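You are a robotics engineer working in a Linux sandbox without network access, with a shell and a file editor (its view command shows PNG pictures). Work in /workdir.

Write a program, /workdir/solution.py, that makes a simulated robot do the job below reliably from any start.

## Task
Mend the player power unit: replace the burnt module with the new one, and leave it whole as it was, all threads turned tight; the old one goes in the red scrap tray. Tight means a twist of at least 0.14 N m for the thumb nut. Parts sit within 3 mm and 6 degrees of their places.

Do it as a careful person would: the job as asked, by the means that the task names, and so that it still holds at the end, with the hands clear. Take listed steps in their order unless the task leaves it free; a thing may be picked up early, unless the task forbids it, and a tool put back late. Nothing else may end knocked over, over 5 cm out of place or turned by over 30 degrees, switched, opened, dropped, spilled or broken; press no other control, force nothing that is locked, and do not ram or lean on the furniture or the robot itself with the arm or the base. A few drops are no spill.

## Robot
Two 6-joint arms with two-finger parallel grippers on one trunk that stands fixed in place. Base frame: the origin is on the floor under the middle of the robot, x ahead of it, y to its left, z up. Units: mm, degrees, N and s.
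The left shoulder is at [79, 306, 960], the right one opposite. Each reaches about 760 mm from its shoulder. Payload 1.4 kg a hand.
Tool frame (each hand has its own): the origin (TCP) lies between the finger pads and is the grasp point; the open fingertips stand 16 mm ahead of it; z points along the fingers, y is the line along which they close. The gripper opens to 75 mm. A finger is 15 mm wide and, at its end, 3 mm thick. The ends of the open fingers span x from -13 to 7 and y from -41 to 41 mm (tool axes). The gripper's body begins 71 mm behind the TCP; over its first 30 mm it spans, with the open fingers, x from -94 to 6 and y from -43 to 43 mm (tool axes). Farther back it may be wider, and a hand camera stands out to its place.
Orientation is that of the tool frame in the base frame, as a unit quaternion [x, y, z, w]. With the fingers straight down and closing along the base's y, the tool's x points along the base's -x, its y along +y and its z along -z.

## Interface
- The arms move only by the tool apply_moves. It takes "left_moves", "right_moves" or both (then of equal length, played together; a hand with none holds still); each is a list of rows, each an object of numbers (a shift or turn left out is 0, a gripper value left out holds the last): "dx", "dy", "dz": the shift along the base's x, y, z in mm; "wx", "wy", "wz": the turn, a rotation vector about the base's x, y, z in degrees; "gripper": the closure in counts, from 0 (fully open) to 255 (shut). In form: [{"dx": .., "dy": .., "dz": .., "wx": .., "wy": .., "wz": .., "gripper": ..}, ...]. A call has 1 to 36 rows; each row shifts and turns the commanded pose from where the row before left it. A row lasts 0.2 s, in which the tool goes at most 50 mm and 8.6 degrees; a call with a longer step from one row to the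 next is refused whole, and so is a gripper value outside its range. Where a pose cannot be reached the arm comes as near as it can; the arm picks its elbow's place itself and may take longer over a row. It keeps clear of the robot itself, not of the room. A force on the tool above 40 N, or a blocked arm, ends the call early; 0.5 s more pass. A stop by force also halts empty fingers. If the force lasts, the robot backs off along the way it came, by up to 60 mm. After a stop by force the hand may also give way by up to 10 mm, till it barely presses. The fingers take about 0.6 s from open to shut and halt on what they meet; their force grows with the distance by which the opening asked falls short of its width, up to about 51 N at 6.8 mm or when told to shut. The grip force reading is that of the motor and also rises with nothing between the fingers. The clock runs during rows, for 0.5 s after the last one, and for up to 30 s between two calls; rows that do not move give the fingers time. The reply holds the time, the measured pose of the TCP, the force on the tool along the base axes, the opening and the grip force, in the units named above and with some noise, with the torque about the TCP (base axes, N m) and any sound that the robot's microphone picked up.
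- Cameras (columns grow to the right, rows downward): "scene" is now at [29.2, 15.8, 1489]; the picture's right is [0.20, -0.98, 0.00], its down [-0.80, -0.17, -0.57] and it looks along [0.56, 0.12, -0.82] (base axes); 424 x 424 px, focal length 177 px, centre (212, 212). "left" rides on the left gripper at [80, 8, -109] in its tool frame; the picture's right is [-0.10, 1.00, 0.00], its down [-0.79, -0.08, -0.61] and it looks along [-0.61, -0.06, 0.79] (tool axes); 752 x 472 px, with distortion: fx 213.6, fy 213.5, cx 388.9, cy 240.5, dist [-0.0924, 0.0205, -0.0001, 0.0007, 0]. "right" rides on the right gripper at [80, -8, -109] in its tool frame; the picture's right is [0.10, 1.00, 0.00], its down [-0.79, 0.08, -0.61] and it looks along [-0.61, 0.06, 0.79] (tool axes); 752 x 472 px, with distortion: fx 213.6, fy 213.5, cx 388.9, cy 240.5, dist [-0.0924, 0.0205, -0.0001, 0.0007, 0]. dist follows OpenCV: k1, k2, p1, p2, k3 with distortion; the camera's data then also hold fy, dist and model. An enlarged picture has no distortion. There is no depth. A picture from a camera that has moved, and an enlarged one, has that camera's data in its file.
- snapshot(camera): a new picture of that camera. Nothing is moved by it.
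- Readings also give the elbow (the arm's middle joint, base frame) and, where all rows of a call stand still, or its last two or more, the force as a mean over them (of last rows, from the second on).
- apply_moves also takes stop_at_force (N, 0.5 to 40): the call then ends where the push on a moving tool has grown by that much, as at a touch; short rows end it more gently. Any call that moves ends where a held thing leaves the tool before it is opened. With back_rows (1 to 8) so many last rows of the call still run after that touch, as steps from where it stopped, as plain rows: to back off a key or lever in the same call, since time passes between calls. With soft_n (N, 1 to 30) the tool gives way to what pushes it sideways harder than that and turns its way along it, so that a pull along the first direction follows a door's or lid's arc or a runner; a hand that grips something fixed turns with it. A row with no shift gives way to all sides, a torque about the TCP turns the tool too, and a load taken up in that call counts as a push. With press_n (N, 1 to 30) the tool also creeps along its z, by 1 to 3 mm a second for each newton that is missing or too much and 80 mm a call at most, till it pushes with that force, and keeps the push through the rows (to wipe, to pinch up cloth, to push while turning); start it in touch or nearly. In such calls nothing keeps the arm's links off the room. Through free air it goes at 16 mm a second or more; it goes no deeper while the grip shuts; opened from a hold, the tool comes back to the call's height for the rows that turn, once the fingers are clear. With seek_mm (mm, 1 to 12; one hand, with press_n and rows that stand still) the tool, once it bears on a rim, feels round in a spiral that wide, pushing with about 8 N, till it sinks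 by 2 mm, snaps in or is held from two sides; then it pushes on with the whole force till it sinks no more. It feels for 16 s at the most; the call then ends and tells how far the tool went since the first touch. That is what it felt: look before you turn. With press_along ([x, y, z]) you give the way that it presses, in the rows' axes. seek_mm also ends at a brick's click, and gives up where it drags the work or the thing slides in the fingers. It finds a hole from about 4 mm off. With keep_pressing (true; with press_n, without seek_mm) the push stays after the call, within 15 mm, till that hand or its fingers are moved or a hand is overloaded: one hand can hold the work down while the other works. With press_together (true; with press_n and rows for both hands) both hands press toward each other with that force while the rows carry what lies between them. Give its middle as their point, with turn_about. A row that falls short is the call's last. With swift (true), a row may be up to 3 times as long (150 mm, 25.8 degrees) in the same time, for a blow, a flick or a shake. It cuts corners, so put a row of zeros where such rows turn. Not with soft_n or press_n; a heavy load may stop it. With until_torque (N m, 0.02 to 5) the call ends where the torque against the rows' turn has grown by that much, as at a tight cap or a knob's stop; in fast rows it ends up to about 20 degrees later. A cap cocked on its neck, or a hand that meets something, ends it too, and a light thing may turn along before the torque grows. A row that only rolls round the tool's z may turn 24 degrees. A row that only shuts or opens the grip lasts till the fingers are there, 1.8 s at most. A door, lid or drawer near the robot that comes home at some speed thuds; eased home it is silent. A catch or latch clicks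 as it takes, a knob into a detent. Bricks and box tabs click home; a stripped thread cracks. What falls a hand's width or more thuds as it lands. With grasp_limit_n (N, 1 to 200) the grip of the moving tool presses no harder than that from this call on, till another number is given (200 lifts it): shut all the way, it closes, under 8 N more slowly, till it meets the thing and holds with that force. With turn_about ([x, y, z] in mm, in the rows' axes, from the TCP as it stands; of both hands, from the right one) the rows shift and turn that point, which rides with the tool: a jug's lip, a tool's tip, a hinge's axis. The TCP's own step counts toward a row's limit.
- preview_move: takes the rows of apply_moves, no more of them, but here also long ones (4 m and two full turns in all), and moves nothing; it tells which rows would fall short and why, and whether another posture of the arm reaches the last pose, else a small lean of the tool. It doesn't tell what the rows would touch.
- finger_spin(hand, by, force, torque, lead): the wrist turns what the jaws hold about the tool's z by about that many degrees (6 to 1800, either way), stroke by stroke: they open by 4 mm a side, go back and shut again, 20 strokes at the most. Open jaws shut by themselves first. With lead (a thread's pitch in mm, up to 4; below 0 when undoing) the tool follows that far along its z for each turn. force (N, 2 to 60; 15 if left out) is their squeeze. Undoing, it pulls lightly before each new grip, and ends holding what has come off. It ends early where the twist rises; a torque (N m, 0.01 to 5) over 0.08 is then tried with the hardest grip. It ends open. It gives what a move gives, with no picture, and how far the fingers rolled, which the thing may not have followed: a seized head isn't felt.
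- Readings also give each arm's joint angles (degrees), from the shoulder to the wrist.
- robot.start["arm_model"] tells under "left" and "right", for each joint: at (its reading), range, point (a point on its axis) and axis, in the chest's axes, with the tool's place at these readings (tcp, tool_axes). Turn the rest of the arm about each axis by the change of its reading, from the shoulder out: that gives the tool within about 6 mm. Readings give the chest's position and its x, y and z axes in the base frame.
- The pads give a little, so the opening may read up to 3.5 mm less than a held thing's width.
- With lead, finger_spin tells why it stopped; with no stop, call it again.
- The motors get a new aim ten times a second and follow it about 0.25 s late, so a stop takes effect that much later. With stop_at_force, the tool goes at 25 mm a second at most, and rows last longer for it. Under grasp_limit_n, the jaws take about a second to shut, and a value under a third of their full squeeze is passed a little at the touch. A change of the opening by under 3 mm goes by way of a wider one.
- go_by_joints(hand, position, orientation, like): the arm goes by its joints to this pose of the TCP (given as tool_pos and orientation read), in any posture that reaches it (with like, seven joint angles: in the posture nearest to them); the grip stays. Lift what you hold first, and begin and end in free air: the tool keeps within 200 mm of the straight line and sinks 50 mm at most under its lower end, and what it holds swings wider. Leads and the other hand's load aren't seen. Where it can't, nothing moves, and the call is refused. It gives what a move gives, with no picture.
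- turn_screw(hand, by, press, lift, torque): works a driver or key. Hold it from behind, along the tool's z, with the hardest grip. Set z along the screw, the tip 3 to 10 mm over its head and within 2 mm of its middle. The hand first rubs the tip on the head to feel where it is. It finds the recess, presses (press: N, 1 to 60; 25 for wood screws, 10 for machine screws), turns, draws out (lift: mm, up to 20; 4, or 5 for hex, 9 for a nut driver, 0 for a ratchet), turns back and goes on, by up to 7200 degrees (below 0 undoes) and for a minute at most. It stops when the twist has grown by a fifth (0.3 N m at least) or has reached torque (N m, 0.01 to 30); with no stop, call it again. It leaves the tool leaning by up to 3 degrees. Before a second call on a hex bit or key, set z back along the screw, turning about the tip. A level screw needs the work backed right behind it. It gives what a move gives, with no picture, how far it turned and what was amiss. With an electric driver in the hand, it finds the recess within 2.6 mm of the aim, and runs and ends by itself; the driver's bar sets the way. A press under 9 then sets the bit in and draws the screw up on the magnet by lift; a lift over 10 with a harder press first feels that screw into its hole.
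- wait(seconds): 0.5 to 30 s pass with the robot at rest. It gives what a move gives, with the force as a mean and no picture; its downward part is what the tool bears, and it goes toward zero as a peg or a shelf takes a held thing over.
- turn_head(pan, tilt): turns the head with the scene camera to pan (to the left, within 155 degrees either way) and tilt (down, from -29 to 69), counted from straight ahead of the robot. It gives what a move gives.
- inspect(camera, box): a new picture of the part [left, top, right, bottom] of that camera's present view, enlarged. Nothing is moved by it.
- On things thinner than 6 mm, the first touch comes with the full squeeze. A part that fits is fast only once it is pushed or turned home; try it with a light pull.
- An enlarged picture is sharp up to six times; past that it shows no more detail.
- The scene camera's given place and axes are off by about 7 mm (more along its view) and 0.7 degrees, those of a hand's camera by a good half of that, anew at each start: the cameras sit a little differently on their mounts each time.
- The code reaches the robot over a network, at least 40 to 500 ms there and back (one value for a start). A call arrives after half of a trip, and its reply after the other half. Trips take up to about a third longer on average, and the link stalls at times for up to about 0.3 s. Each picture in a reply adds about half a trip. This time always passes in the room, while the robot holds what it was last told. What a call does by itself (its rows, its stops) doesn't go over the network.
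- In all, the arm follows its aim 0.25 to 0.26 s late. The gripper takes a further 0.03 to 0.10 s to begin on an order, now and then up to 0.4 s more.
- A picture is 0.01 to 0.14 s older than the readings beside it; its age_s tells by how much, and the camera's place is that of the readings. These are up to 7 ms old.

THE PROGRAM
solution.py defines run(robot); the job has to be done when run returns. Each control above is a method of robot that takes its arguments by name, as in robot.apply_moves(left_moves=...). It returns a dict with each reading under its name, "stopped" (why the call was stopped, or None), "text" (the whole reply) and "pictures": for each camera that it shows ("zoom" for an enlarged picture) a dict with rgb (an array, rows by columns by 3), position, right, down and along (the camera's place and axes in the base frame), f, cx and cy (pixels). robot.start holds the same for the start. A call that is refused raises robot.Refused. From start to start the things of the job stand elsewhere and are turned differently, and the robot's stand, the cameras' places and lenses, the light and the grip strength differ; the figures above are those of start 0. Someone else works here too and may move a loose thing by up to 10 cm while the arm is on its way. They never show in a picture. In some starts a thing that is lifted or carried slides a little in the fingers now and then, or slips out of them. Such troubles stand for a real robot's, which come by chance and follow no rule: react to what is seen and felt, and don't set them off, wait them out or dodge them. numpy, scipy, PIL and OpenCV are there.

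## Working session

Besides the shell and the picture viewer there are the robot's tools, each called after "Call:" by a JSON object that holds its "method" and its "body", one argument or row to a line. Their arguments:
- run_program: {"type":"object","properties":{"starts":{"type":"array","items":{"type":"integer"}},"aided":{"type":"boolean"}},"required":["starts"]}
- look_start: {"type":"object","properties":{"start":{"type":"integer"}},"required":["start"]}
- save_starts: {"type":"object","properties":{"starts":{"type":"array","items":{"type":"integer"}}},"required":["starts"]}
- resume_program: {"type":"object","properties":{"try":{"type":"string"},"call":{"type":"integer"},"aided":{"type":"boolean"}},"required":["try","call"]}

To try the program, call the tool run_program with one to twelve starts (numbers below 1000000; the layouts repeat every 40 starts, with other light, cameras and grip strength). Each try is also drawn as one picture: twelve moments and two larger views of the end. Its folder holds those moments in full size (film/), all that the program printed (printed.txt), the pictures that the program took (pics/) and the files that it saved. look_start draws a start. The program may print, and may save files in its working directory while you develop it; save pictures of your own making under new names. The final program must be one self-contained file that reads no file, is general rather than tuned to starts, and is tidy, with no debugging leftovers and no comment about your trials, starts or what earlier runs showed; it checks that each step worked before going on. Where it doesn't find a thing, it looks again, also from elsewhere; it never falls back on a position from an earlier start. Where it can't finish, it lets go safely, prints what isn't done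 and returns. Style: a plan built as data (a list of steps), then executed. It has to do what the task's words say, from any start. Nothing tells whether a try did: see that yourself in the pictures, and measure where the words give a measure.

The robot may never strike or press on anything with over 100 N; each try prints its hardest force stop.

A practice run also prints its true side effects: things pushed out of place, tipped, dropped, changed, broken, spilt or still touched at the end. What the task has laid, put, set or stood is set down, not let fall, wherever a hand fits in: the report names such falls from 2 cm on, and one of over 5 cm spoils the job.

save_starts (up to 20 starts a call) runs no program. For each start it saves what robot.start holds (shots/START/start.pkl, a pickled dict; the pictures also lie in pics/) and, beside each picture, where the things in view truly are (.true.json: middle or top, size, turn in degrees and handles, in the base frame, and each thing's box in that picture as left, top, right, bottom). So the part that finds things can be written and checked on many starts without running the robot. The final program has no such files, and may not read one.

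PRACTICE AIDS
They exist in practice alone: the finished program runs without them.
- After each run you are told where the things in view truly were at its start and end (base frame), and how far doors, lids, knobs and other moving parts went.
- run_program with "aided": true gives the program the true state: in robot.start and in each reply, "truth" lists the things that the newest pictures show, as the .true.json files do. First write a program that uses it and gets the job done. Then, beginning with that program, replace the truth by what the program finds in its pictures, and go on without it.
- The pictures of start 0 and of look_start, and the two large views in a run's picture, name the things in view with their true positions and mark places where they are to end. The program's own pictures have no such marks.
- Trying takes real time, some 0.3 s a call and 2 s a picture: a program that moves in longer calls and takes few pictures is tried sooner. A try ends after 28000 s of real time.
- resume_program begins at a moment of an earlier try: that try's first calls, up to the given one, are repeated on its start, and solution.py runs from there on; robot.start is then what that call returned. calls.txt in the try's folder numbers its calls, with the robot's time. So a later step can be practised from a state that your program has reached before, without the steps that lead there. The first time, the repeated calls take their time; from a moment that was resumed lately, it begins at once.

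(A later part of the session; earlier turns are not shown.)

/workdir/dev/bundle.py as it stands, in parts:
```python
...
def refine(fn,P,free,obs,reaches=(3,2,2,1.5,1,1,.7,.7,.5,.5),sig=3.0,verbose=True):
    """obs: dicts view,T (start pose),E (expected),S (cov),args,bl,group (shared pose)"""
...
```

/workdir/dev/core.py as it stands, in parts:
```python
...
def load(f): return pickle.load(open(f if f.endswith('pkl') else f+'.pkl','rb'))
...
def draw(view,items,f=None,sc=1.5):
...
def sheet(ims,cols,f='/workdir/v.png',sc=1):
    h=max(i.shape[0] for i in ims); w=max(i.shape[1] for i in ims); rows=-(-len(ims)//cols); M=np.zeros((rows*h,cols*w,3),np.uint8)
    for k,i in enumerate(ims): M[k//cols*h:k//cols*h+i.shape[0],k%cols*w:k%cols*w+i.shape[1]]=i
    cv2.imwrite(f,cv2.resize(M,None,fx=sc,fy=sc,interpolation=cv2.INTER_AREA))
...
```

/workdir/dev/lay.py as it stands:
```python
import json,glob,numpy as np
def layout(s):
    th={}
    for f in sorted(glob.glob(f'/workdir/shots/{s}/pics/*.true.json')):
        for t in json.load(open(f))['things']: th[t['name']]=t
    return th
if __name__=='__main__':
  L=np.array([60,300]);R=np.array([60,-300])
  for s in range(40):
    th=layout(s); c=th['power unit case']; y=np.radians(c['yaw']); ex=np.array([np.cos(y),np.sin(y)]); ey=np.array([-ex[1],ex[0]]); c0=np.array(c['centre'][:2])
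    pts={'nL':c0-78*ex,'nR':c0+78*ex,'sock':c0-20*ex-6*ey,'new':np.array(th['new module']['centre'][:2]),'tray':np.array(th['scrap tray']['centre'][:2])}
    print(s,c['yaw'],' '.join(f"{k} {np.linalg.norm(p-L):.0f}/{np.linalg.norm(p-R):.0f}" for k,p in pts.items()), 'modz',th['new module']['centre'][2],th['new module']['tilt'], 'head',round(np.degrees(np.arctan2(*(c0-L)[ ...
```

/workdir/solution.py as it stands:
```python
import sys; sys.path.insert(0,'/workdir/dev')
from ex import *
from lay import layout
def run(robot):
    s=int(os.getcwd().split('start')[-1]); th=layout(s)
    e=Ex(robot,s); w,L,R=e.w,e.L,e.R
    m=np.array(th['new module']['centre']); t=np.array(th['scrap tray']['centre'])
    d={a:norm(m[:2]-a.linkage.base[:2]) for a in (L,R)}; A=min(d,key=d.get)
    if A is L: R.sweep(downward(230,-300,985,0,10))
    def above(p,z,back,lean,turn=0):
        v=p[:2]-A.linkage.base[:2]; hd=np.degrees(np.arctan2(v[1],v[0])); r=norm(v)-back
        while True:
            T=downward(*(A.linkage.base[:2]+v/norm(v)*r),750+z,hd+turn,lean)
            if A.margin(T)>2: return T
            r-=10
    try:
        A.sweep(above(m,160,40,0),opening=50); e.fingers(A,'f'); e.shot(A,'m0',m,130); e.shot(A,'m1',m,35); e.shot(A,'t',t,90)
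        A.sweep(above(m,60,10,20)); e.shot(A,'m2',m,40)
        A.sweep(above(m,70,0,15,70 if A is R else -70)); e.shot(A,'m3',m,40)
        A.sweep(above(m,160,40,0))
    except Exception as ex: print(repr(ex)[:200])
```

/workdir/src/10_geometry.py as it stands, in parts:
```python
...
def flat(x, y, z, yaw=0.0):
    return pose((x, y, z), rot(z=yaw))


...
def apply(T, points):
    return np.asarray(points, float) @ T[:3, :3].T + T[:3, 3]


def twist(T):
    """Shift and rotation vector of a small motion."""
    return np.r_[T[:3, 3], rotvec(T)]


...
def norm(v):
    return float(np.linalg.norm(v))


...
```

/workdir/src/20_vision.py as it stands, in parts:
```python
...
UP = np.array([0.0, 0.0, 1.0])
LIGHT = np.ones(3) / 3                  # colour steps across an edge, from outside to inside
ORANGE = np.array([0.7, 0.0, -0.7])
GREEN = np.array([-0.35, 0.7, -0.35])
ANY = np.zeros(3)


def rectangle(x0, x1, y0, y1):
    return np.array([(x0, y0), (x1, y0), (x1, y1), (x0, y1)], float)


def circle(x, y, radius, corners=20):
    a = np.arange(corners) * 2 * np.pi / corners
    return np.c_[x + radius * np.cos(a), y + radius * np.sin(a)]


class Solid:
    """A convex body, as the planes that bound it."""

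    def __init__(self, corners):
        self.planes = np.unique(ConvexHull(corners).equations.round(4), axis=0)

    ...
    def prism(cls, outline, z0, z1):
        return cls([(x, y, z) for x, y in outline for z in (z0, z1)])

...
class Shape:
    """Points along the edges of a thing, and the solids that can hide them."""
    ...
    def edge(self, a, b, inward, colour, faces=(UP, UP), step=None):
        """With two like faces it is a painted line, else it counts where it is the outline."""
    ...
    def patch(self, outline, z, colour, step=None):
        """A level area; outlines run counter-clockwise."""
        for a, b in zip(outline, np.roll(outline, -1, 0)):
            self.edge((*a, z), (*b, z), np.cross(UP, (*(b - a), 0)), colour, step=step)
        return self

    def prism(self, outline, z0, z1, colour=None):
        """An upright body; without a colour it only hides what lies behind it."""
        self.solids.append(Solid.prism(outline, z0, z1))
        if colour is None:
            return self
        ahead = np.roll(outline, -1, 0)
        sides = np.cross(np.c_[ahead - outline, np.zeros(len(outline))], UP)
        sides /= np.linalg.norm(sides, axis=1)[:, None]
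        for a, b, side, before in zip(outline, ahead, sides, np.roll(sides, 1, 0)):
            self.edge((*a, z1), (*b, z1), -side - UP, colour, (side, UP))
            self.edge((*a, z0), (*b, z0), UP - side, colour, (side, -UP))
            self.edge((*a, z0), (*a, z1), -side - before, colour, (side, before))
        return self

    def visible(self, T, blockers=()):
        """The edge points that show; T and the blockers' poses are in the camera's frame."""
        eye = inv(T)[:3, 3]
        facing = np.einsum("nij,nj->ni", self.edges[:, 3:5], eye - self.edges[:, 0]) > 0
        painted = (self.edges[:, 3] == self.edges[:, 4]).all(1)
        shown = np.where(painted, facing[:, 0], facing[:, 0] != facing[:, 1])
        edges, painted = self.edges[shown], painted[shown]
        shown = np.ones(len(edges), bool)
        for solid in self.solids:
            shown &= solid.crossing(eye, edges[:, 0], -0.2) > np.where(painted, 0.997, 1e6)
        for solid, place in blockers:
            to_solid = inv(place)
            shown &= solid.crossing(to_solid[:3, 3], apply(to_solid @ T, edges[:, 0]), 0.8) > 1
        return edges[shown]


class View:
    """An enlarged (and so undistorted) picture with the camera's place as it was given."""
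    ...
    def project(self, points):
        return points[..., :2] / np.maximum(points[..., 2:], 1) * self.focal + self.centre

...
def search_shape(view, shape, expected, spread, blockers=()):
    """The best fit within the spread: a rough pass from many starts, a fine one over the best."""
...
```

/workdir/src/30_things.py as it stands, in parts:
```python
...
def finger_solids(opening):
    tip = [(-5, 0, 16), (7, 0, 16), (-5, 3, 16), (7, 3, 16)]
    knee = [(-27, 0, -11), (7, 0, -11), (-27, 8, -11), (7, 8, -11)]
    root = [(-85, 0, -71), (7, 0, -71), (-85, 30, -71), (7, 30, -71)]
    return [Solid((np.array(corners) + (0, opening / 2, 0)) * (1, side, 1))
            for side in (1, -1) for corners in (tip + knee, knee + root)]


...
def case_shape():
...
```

View /workdir/v.png

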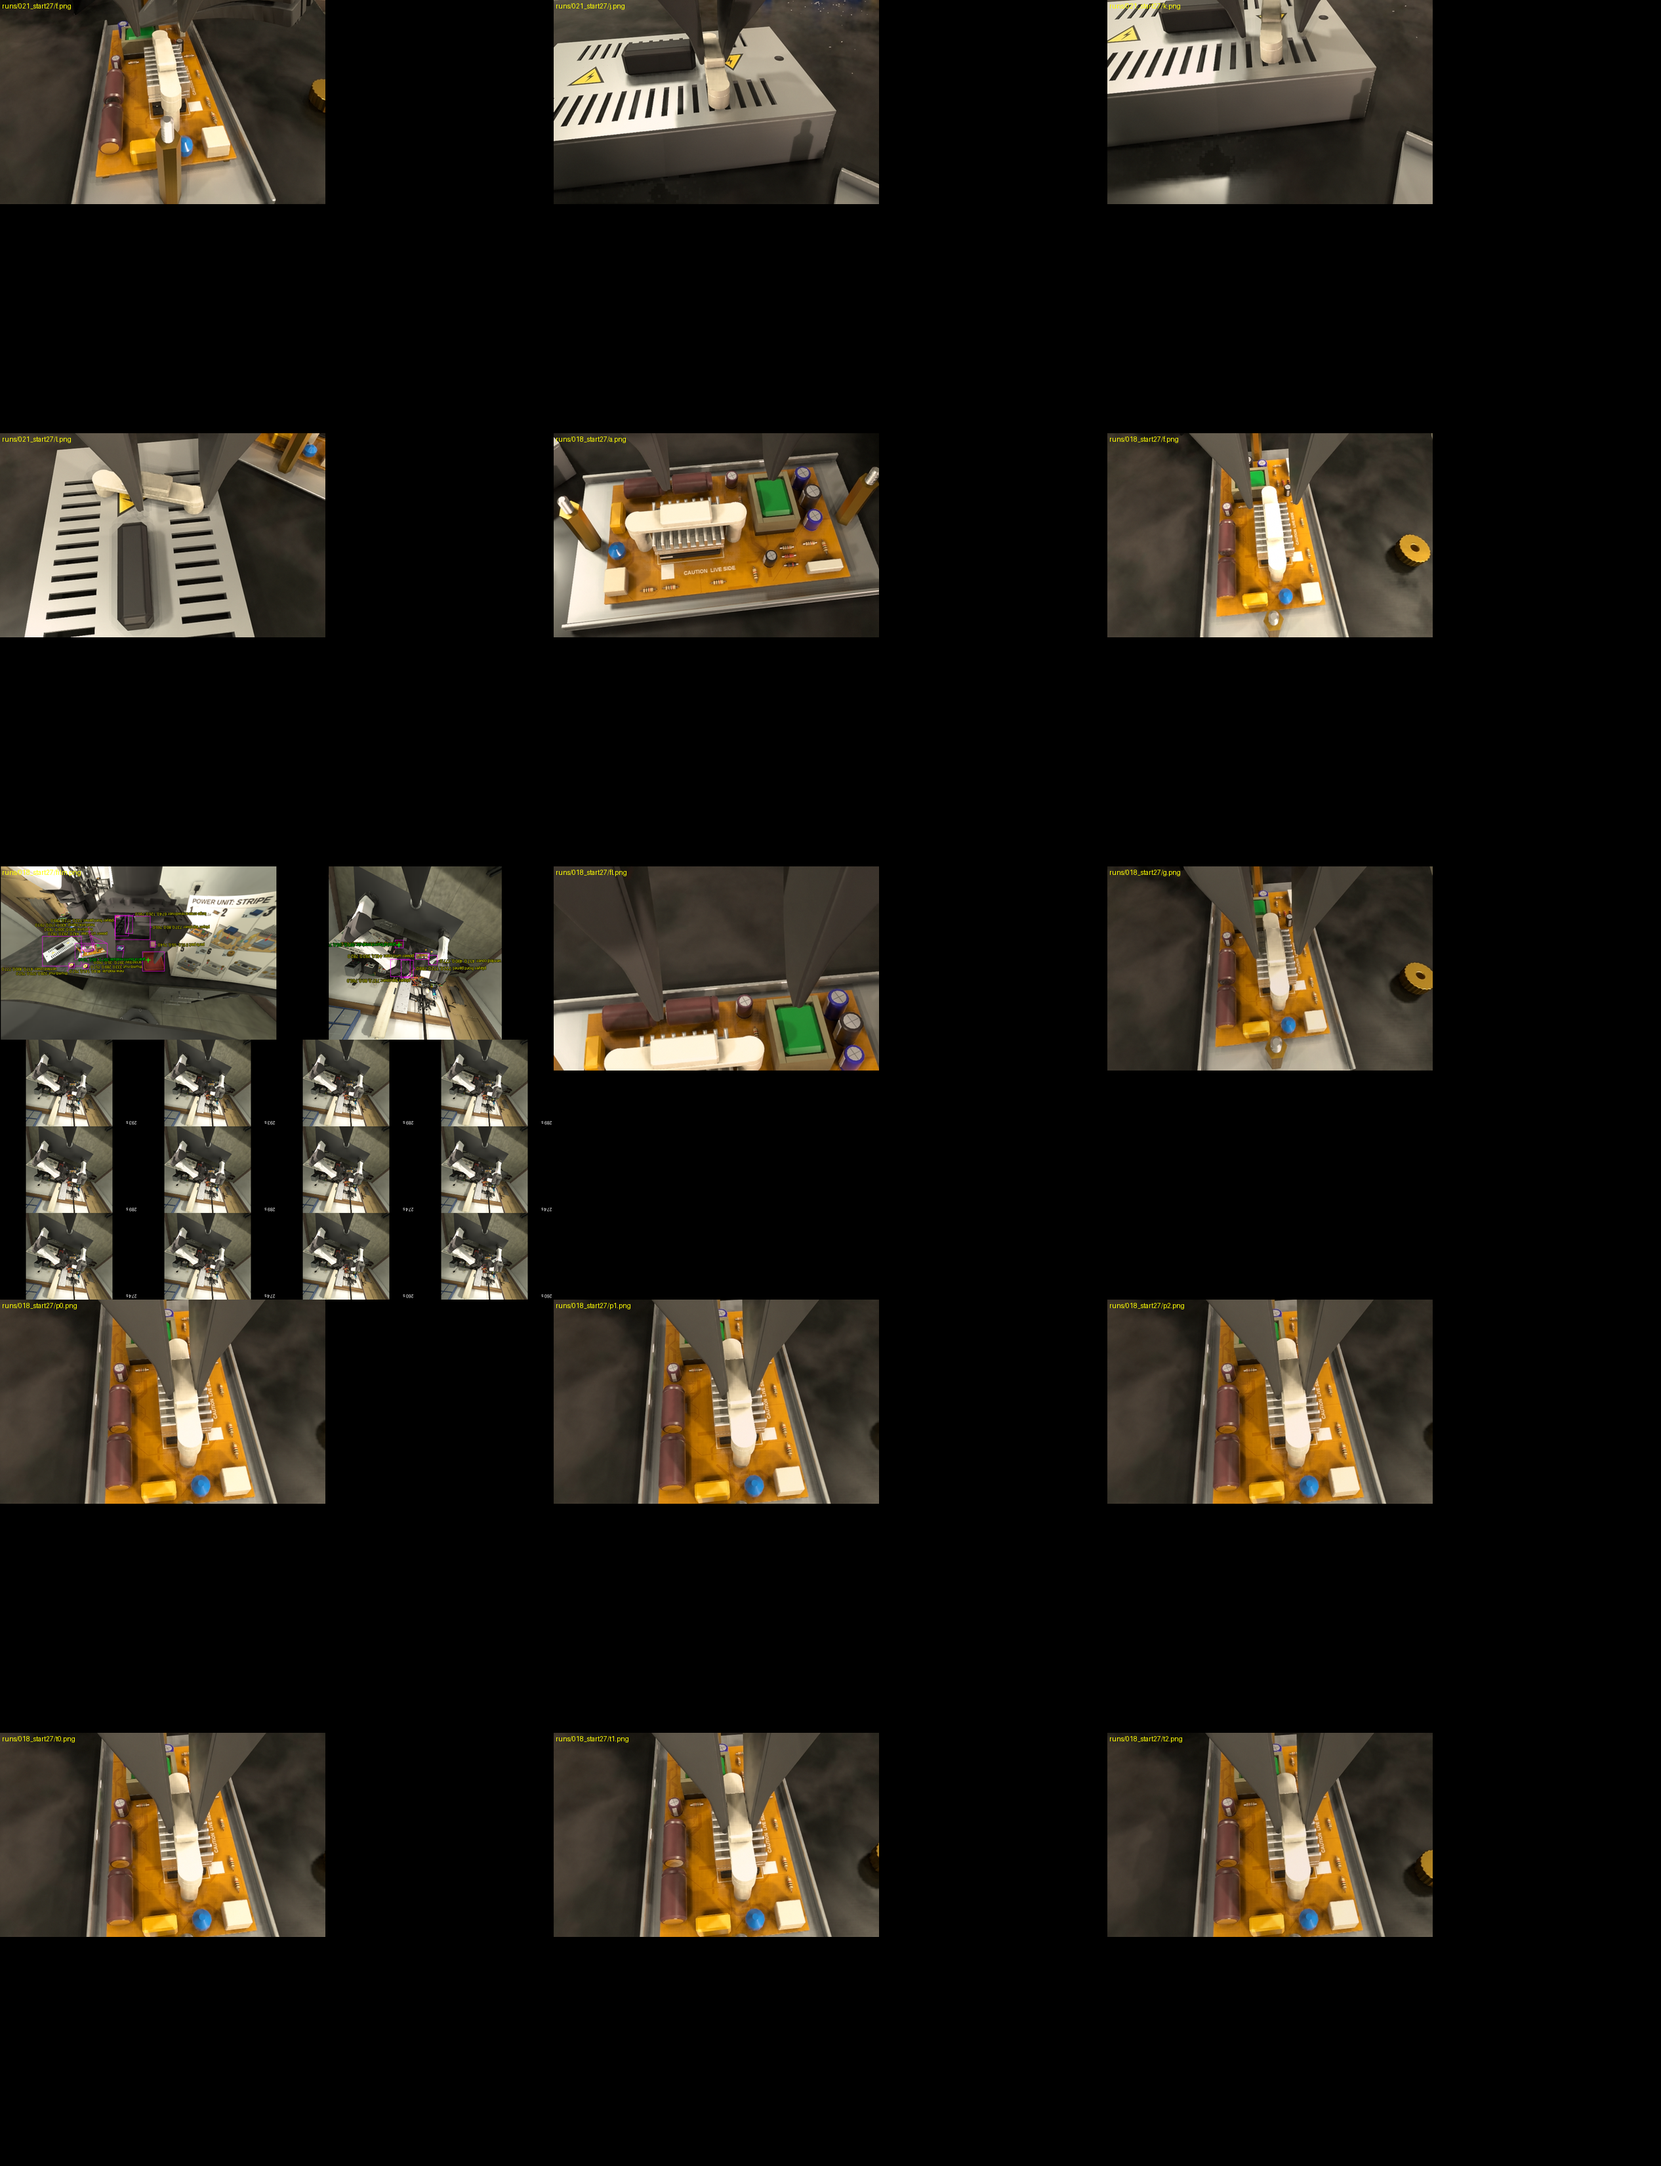

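```bash
cd /workdir; python3 - <<'EOF'
import cv2,numpy as np
def c(f,x0,x1,y0,y1,s,flip=True):
    im=cv2.imread(f); im=im[::-1,::-1] if flip else im
    return cv2.resize(im[y0:y1,x0:x1],None,fx=s,fy=s,interpolation=cv2.INTER_CUBIC)
ims=[c('runs/018_start27/a.png',150,470,130,310,1.55),c('runs/021_start27/l.png',190,490,60,220,1.65),c('runs/012_start27/f1.png',0,752,0,472,.6),c('runs/012_start27/g1.png',0,752,0,472,.6),c('runs/012_start27/h1.png',0,752,0,472,.6),c('runs/022_start27/g.png',240,520,80,300,1.3)]
M=np.zeros((2*290,3*500,3),np.uint8)
for k,i in enumerate(ims): i=i[:290,:500]; M[k//3*290:k//3*290+i.shape[0],k%3*500:k%3*500+i.shape[1]]=i
cv2.imwrite('v.png',M)
EOF
python3 -c "
import pickle
for f in ('012_start27/f1','012_start27/g1','013_start27/g0','018_start27/a'):
    print(f,list(pickle.load(open('/workdir/runs/'+f+'.pkl','rb')).keys()))"
```

```text
012_start27/f1 ['pic', 'read', 'truth', 'C']
012_start27/g1 ['pic', 'read', 'truth', 'C']
013_start27/g0 ['pic', 'read', 'truth', 'C']
018_start27/a ['pic', 'camera', 'C', 'U', 'state', 'truth', 'tool', 'op']
```

View /workdir/v.png

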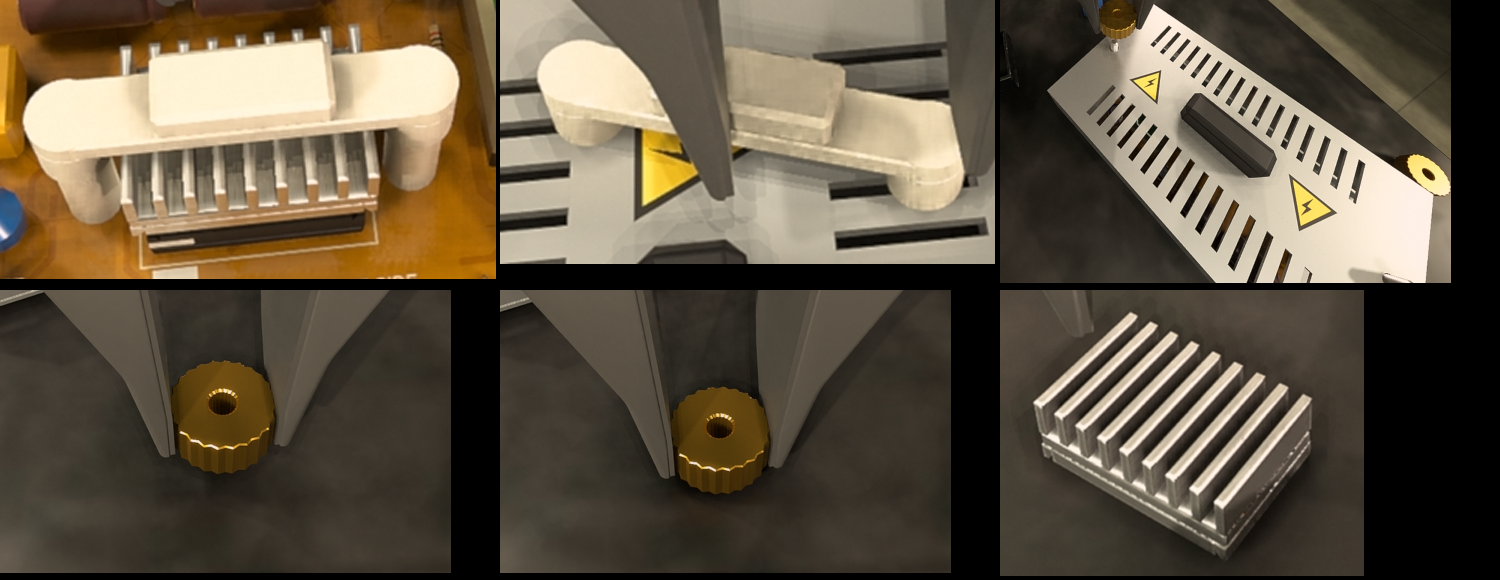

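```bash
cd /workdir; python3 - <<'EOF'
p='src/20_vision.py'; s=open(p).read()
a=s.index('    def prism(self, outline, z0, z1, colour=None):'); b=s.index('    def visible(self')
s=s[:a]+'''    def prism(self, outline, z0, z1, colour=None, bevel=0.0):
        """An upright body; without a colour it only hides what lies behind it."""
        sides = (np.roll(outline, -1, 0) - outline)[:, ::-1] * (1, -1)
        sides /= np.linalg.norm(sides, axis=1)[:, None]
        before = np.roll(sides, 1, 0)
        mitre = (sides + before) / (1 + (sides * before).sum(1))[:, None]
        levels = [(z0, bevel), (z0 + bevel, 0), (z1 - bevel, 0), (z1, bevel)] if bevel else [(z0, 0), (z1, 0)]
        rings = [np.c_[outline - inset * mitre, np.full(len(outline), z)] for z, inset in levels]
        self.solids.append(Solid(np.concatenate(rings)))
        if colour is None:
            return self
        for i, (side, other) in enumerate(zip(np.c_[sides, 0 * sides[:, 0]], np.c_[before, 0 * sides[:, 0]])):
            faces = [-UP, side - UP, side, side + UP, UP] if bevel else [-UP, side, UP]
            for ring, below, above in zip(rings, faces, faces[1:]):
                self.edge(ring[i], ring[(i + 1) % len(ring)], -below - above, colour, (below, above))
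            self.edge((*outline[i], z0 + bevel), (*outline[i], z1 - bevel), -side - other, colour, (side, other))
        return self

'''+s[b:]
s=s.replace('''GREEN = np.array([-0.35, 0.7, -0.35])
''','''GREEN = np.array([-0.35, 0.7, -0.35])
RED = np.array([0.7, -0.35, -0.35])
BLUE = np.array([-0.5, 0.0, 0.7])
CREAM = np.array([0.0, 0.3, 0.7])
''')
s=s.replace('''def rectangle(x0, x1, y0, y1):
    return np.array([(x0, y0), (x1, y0), (x1, y1), (x0, y1)], float)
''','''def rectangle(x0, x1, y0, y1):
    return np.array([(x0, y0), (x1, y0), (x1, y1), (x0, y1)], float)


def octagon(x, y, cut):
    half = np.array([(x - cut, -y), (x, cut - y), (x, y - cut), (x - cut, y)], float)
    return np.r_[half, -half]


def stadium(x, radius):
    a = np.radians(np.linspace(-90, 90, 7))
    half = np.c_[x + radius * np.cos(a), radius * np.sin(a)]
    return np.r_[half, -half]
''')
open(p,'w').write(s)
EOF
cat > dev/shapes.py <<'EOF'
from core import *
def module_p(P,colour=0):
    col=(BLUE,ANY)[colour]
    sh=Shape(1.5).prism(octagon(P['x'],P['y'],P['cut']),P['z0'],14,col,P['bev'])
    sh.patch(rectangle(P['s0'],P['s1'],-P['sy'],P['sy']),14.02,LIGHT)
    return sh
MOD=dict(x=16,y=10,cut=.8,z0=4,bev=.6,s0=-14.7,s1=-9.7,sy=9.5)
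def clamp_p(P):
    sh=Shape(1.5).prism(stadium(P['c'],P['r']),P['zb'],P['zt'],CREAM)
    for side in (1,-1): sh.prism(circle(side*P['c'],0,P['rs'],12),0,P['zb'],CREAM)
    return sh.prism(octagon(P['kx'],P['ky'],.8),P['zt']-1,P['kz'],CREAM,.6)
CL=dict(c=26,r=5.5,zb=8.5,zt=12,rs=5.3,kx=13.5,ky=5.5,kz=18)
def sink_p(P):
    sh=Shape(1.5).prism(rectangle(-P['x'],P['x'],-P['y'],P['y']),0,P['zb'],ANY)
    for i in range(-4,5):
        x=i*P['p']; o=rectangle(x-P['t'],x+P['t'],-P['fy'],P['fy'])
        sh.prism(o,P['zb'],P['zt']-.05).patch(o,P['zt'],LIGHT,step=3)
    return sh
SK=dict(x=18.5,y=12.5,zb=5.5,p=4.4,t=.8,fy=12.5,zt=13)
def nut_p(P):
    return Shape(1.5).prism(circle(0,0,P['r'],20),0,P['h'],ORANGE,P['bev']).patch(circle(0,0,P['hole'],12),P['h']+.02,ANY)
NUT=dict(r=10.8,h=14,bev=.4,hole=3.1)
def V(n):
    d=load('/workdir/runs/'+n); return View(d['pic'],d.get('camera','left')),d
def crop(view,shape,T,bl=(),size=(370,240)):
    im=draw(view,[(shape,T,bl)],sc=2); u=view.project(apply(T,shape.edges[:,0]))*2
    if view.camera!='scene': u=np.array(im.shape[1::-1])-u
    c=(u.min(0)+u.max(0))/2; k=((u.max(0)-u.min(0))/size).max()*1.15
    M=np.array([[1/k,0,size[0]/2-c[0]/k],[0,1/k,size[1]/2-c[1]/k]]); return cv2.warpAffine(im,M,size,flags=cv2.INTER_AREA)
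EOF
cat > dev/t20.py <<'EOF'
from shapes import *
from bundle import refine
def obs_for(names,shape,seat,truthname):
    out=[]
    for n in names:
        v,d=V(n); Cb=inv(d['C'])
        bl=[(x,Cb@d['tool']) for x in finger_solids(d['op'])] if 'op' in d else []
        bl+=[(x,Cb@d['U']) for x in case_shape().solids[-8:]]
        t=[t for t in d['truth'] if t['name']==truthname] if d.get('truth') else []
        seated=not t or abs(t[0]['foot_top_z'][0]-750-seat[2,3])<1
        if seated: E=Cb@d['U']@seat; S=np.diag([1,1,1,.3,.3,.5])**2
        else: t=t[0]; E=Cb@flat(*t['centre'][:2],t['foot_top_z'][0],t['yaw']); S=np.diag([3,3,2,2,2,3])**2
        f=search_shape(v,shape,E,S,bl); print(n,seated,'%.2f'%f.score,f.count,twist(inv(E)@f.pose))
        out.append(dict(view=v,T=f.pose,E=E,S=S,bl=bl))
    return out
ims=[]
o=obs_for(['018_start27/a','018_start27/f','018_start27/g','021_start27/f','021_start27/g','017_start27/f','021_start27/h','021_start27/i'],clamp_p(CL),flat(-20,-6,30),'heat sink clamp')
P=refine(clamp_p,CL,['c','r','zb','zt','rs','kx','ky','kz'],o,reaches=(1,1,.7,.7,.5,.5),sig=.7)
ims+=[crop(x['view'],clamp_p(P),x['T'],x['bl']) for x in o[::2]]
o=obs_for(['021_start27/n','021_start27/m','022_start27/b','022_start27/d','022_start27/e','022_start27/f','022_start27/g'],sink_p(SK),flat(-20,-6,25),'heat sink')
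P=refine(sink_p,SK,list(SK),o,reaches=(1,1,.7,.7,.5,.5),sig=.7)
ims+=[crop(x['view'],sink_p(P),x['T'],x['bl']) for x in [o[0],o[3],o[5],o[6]]]
o=obs_for(['022_start27/h','022_start27/i','022_start27/j','022_start27/m'],module_p(MOD,1),flat(-20,-6,14),'burnt module')
ims+=[crop(x['view'],module_p(MOD,1),x['T'],x['bl']) for x in o]
sheet(ims,4)
EOF
cd dev; python3 t20.py
```

```text
018_start27/a True 0.86 83 [ 0.53 -0.02  0.06 -0.   -0.01 -0.08]
018_start27/f True 0.94 99 [ 0.23  0.22  0.5   0.01 -0.01  0.08]
018_start27/g True 0.93 97 [ 0.31  0.2   0.41 -0.02 -0.01  0.08]
021_start27/f True 0.94 77 [ 0.26  0.09 -0.06 -0.04 -0.04  0.  ]
021_start27/g True 0.91 94 [-0.02  0.16  0.07 -0.01 -0.02  0.22]
017_start27/f True 0.98 104 [-0.02  0.43  0.16 -0.01 -0.01  0.19]
021_start27/h False 0.91 57 [-2.07  2.24  0.26 -1.92 -0.51  0.22]
021_start27/i False 0.85 61 [-3.38  2.12  0.74 -1.5  -0.54  0.26]
c=26.55(0.13), r=5.54(0.03), zb=8.56(0.31), zt=11.94(0.24), rs=5.69(0.04), kx=13.26(0.17), ky=5.56(0.03), kz=17.72(0.25)
scores [0.95 0.98 0.97 0.95 0.93 0.98 0.87 0.91]
021_start27/n True 0.87 200 [-0.79  0.42 -0.97  0.03  0.03  0.02]
021_start27/m True 0.94 200 [-0.9   0.5  -0.85  0.05 -0.02 -0.08]
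022_start27/b True 0.86 197 [-0.71 -0.18 -0.64  0.03 -0.09  0.08]
022_start27/d False 0.94 168 [-0.07  3.21 -0.09 -0.41 -1.1   0.05]
022_start27/e False 0.75 173 [ 5.02  1.99  3.28 -0.06 -0.29 -0.08]
022_start27/f False 0.74 209 [ 1.64  2.41  3.15  0.53 -1.49  0.61]
022_start27/g False 1.00 208 [ 6.35  1.32  2.54 -0.63 -0.28  0.42]
x=18.50(0.12), y=12.64(0.06), zb=5.82(0.53), p=4.41(0.02), t=0.98(0.02), fy=12.54(0.06), zt=12.68(0.11)
scores [0.91 0.88 0.89 0.95 0.98 0.83 0.99]
022_start27/h True 0.78 87 [-0.73 -0.2  -0.3  -0.01 -0.11 -0.18]
022_start27/i True 0.91 86 [-1.21  0.06  0.11 -0.03 -0.12 -0.07]
022_start27/j True 1.00 73 [-0.84  0.17 -0.29  0.   -0.03 -0.15]
022_start27/m False 1.00 67 [-1.02  3.51  0.32 -1.12  0.08 -0.6 ]
```

View /workdir/v.png

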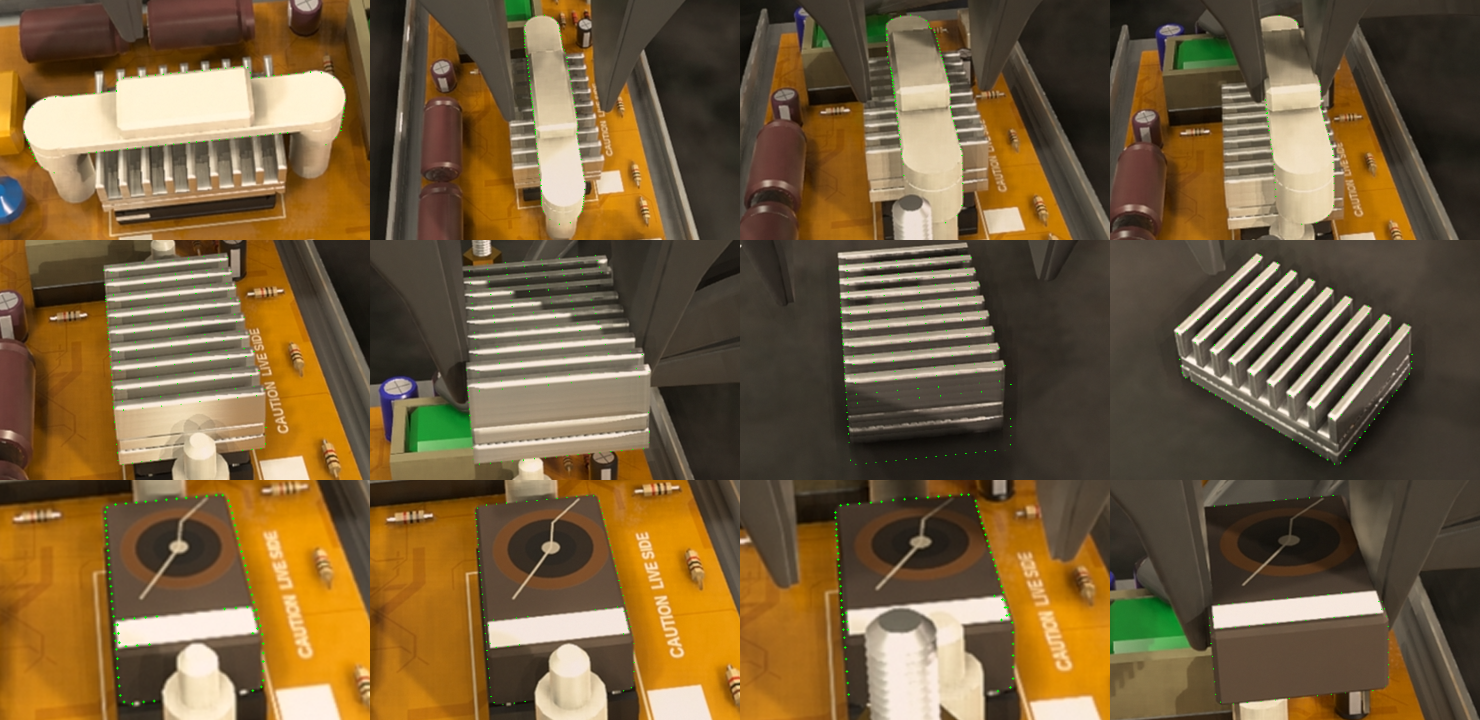

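```bash
cd /workdir; grep -v '^\s*$' runs/012_start27/solution.py | sed -n '1,40p' | cut -c1-230; sed -n '1,22p' runs/012_start27/printed.txt | cut -c1-170; cd dev; python3 - <<'EOF'
from lay import *
r=[];n=[];lf=[]
for s in range(40):
    th=layout(s); c=th['power unit case']; y=np.radians(c['yaw']); R=np.array([[np.cos(y),np.sin(y)],[-np.sin(y),np.cos(y)]])
    if 'heat sink' in th: r.append(R@(np.array(th['heat sink']['centre'][:2])-c['centre'][:2]))
    if 'power unit leaflet' in th: l=th['power unit leaflet']; lf.append((s,int(th['new module']['centre'][1]-l['centre'][1]-210),int(th['new module']['centre'][0]-l['centre'][0]),int(th['scrap tray']['centre'][1]-l['centre'][1]-210)))
print(np.mean(r,0),np.std(r,0)); print(lf)
EOF
```

```text
import sys; sys.path.insert(0,'/workdir/dev')
from dl2 import *
import time
def run(robot):
    d=make(robot); h='left'
    d.to(d.at((0,0,150),20)); d.fix('a',wide=True)
    for sg in (-1,1):
        y0=-100 if sg<0 else -110
        d.to(d.at((sg*78,0,100),y0),g=G(40)); d.fix('b')
        d.to(d.at((sg*78,0,70),y0),tol=.7); d.fix('c'); 
        z=70
        for i in range(12):
            t0=time.time()
            d.to(d.at((sg*78,0,z),y0),tol=1)
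            stroke(d,(sg*78,0,z),y0,y0+210,.45); z+=.45
            d.where(f'{time.time()-t0:.1f}')
            if i%4==3: d.fix(f'e{sg}_{i}'); d.tell('nut','case')
        d.to(d.at((sg*78,0,z),y0),tol=1); d.grip(h,G(19)); d.where()
        d.rel(h,(0,0,25),n=5); d.where(); d.fix(f'f{sg}'); d.tell('nut','case')
        d.to(d.at((sg*78,0,110),0))
        p=np.array([330,330+sg*-40,0])
        d.to(pose(down(0),p+[0,0,860]));d.to(pose(down(0),p+[0,0,775]),tol=1); d.look(p+[0,0,760],30,f'g{sg}'); d.tell('nut')
        d.rel(h,(0,0,-14),n=7,stop_at_force=3); d.where('down'); d.look(p+[0,0,760],30,f'h{sg}'); d.tell('nut')
        d.grip(h,G(40)); d.rel(h,(0,0,100)); 
    d.to(d.at((0,0,130),20)); d.fix('i'); d.tell('nut','case')
    d.store()
a score 0.92 innov [ 0.86  1.34 -3.5   2.22 -1.47 -2.18]
b score 0.75 innov [-1.33 -3.39  0.21 -0.25 -0.57 -0.08]
c score 0.65 innov [ 0.24  0.58 -0.39 -0.02 -0.04 -0.03]
6.4 tcp in unit [-78.69  -0.19  68.38] [ -0.73   0.02 -29.79] |  t 17.2 left [422.1, 369.8, 818.8] rv [ -3.8   0.1 -97.4] F [0.5, -0.7, 0.0] M [0.0, -0.02, 0.0] op 30.9 0
6.5 tcp in unit [-77.21   1.36  71.47] [  0.14   0.2  -29.85] |  t 25.0 left [424.1, 369.0, 821.8] rv [ -2.9  -0.3 -97.5] F [2.0, 0.1, 0.2] M [0.0, -0.02, 0.04] op 31.1 0
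5.6 tcp in unit [-79.31   0.41  71.43] [  0.    -0.02 -30.01] |  t 31.5 left [422.5, 370.6, 821.8] rv [ -3.1  -0.4 -97.7] F [0.9, -0.9, 0.3] M [0.02, 0.01, -0.02] op 31.0
6.1 tcp in unit [-77.24   0.75  71.14] [ -0.12   0.15 -29.69] |  t 37.8 left [423.5, 368.8, 821.5] rv [ -3.1  -0.1 -97.4] F [0.6, -0.9, 0.9] M [0.02, 0.01, 0.0] op 30.9 0
e-1_3 score 0.68 innov [-0.18  0.48 -0.26  0.01  0.   -0.01]
    power unit case [451.0, 294.0, 780.0] [176.0, 92.0, 61.0] -70.0 0 [750.0, 811.0] {}
    thumb nut [424.0, 368.0, 811.0] [22.0, 21.0, 14.0] 37.0 0 [804.0, 818.0] {}
    thumb nut [478.0, 221.0, 809.0] [22.0, 21.0, 14.0] -70.0 0 [802.0, 816.0] {}
8.5 tcp in unit [-77.62   0.34  70.35] [  0.18   0.12 -30.15] |  t 47.7 left [423.2, 368.6, 820.9] rv [ -2.9  -0.4 -97.8] F [1.8, 0.3, -0.3] M [-0.02, 0.02, 0.02] op 30.6
6.0 tcp in unit [-78.08  -0.23  72.74] [ -0.14  -0.24 -29.93] |  t 54.0 left [422.5, 368.8, 823.4] rv [ -3.4  -0.5 -97.6] F [1.2, -0.1, 0.0] M [-0.01, 0.0, 0.0] op 31.1 0
6.3 tcp in unit [-77.45   1.93  74.78] [ -0.07   0.08 -29.92] |  t 61.1 left [424.7, 369.0, 825.4] rv [ -3.1  -0.3 -97.6] F [1.2, 0.6, 0.0] M [0.03, 0.04, 0.01] op 31.2 0
6.1 tcp in unit [-77.81   0.42  74.  ] [  0.12   0.21 -29.99] |  t 68.1 left [423.2, 368.8, 824.6] rv [ -2.9  -0.3 -97.7] F [1.5, 0.5, -0.2] M [0.01, 0.02, 0.0] op 31.2 0
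e-1_7 score 0.69 innov [ 0.03  0.23  0.   -0.02  0.07 -0.07]
    power unit case [451.0, 295.0, 780.0] [176.0, 92.0, 61.0] -70.0 0 [750.0, 811.0] {}
    thumb nut [423.0, 368.0, 813.0] [22.0, 21.0, 14.0] 143.0 0 [806.0, 820.0] {}
    thumb nut [478.0, 221.0, 809.0] [22.0, 21.0, 14.0] -70.0 0 [802.0, 816.0] {}
4.7 tcp in unit [-78.74  -0.32  73.87] [  0.19  -0.12 -30.34] |  t 75.2 left [422.2, 369.2, 824.5] rv [ -3.   -0.6 -98. ] F [2.0, -0.3, -0.5] M [-0.02, 0.03, 0.01] op 31.
6.3 tcp in unit [-77.21   0.9   74.13] [ -0.28  -0.06 -29.7 ] |  t 82.5 left [423.8, 368.2, 824.8] rv [ -3.4  -0.3 -97.4] F [0.7, 0.2, 0.6] M [-0.01, 0.01, 0.04] op 31.1 
5.6 tcp in unit [-79.06   1.1   75.48] [  0.22   0.03 -30.01] |  t 89.7 left [423.4, 370.0, 826.1] rv [ -2.9  -0.5 -97.7] F [2.7, 0.2, -0.1] M [0.01, -0.02, 0.05] op 31.1
[-19.81730148  -5.94163646] [0.43466828 0.32250629]
[(1, 37, 106, 80), (2, 146, 77, 74), (3, 255, 70, 82), (5, 54, 114, 98), (6, 35, 70, 71), (7, 331, 65, 86), (8, 219, 110, 72), (10, 137, 75, 97), (11, 63, 32, 78), (14, 148, -35, 66), (15, 55, 8, 217), (16, 143, 83, 90), (17, 179, -41, 83), (18, 171, 0, 87), (19, 231, -46, 90), (21, 166, 78, 83), (22, 170, 31, 83), (23, 45, 47, 90), (24, 209, -26, 72), (27, 257, 44, 81), (29, 41, 120, 126), (31, 162, 119, 75), (33, 133, 108, 81), (34, 156, 83, 74), (35, 42, -32, 202), (38, 39, 46, 81), (39, 194, 15, 90)]
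```

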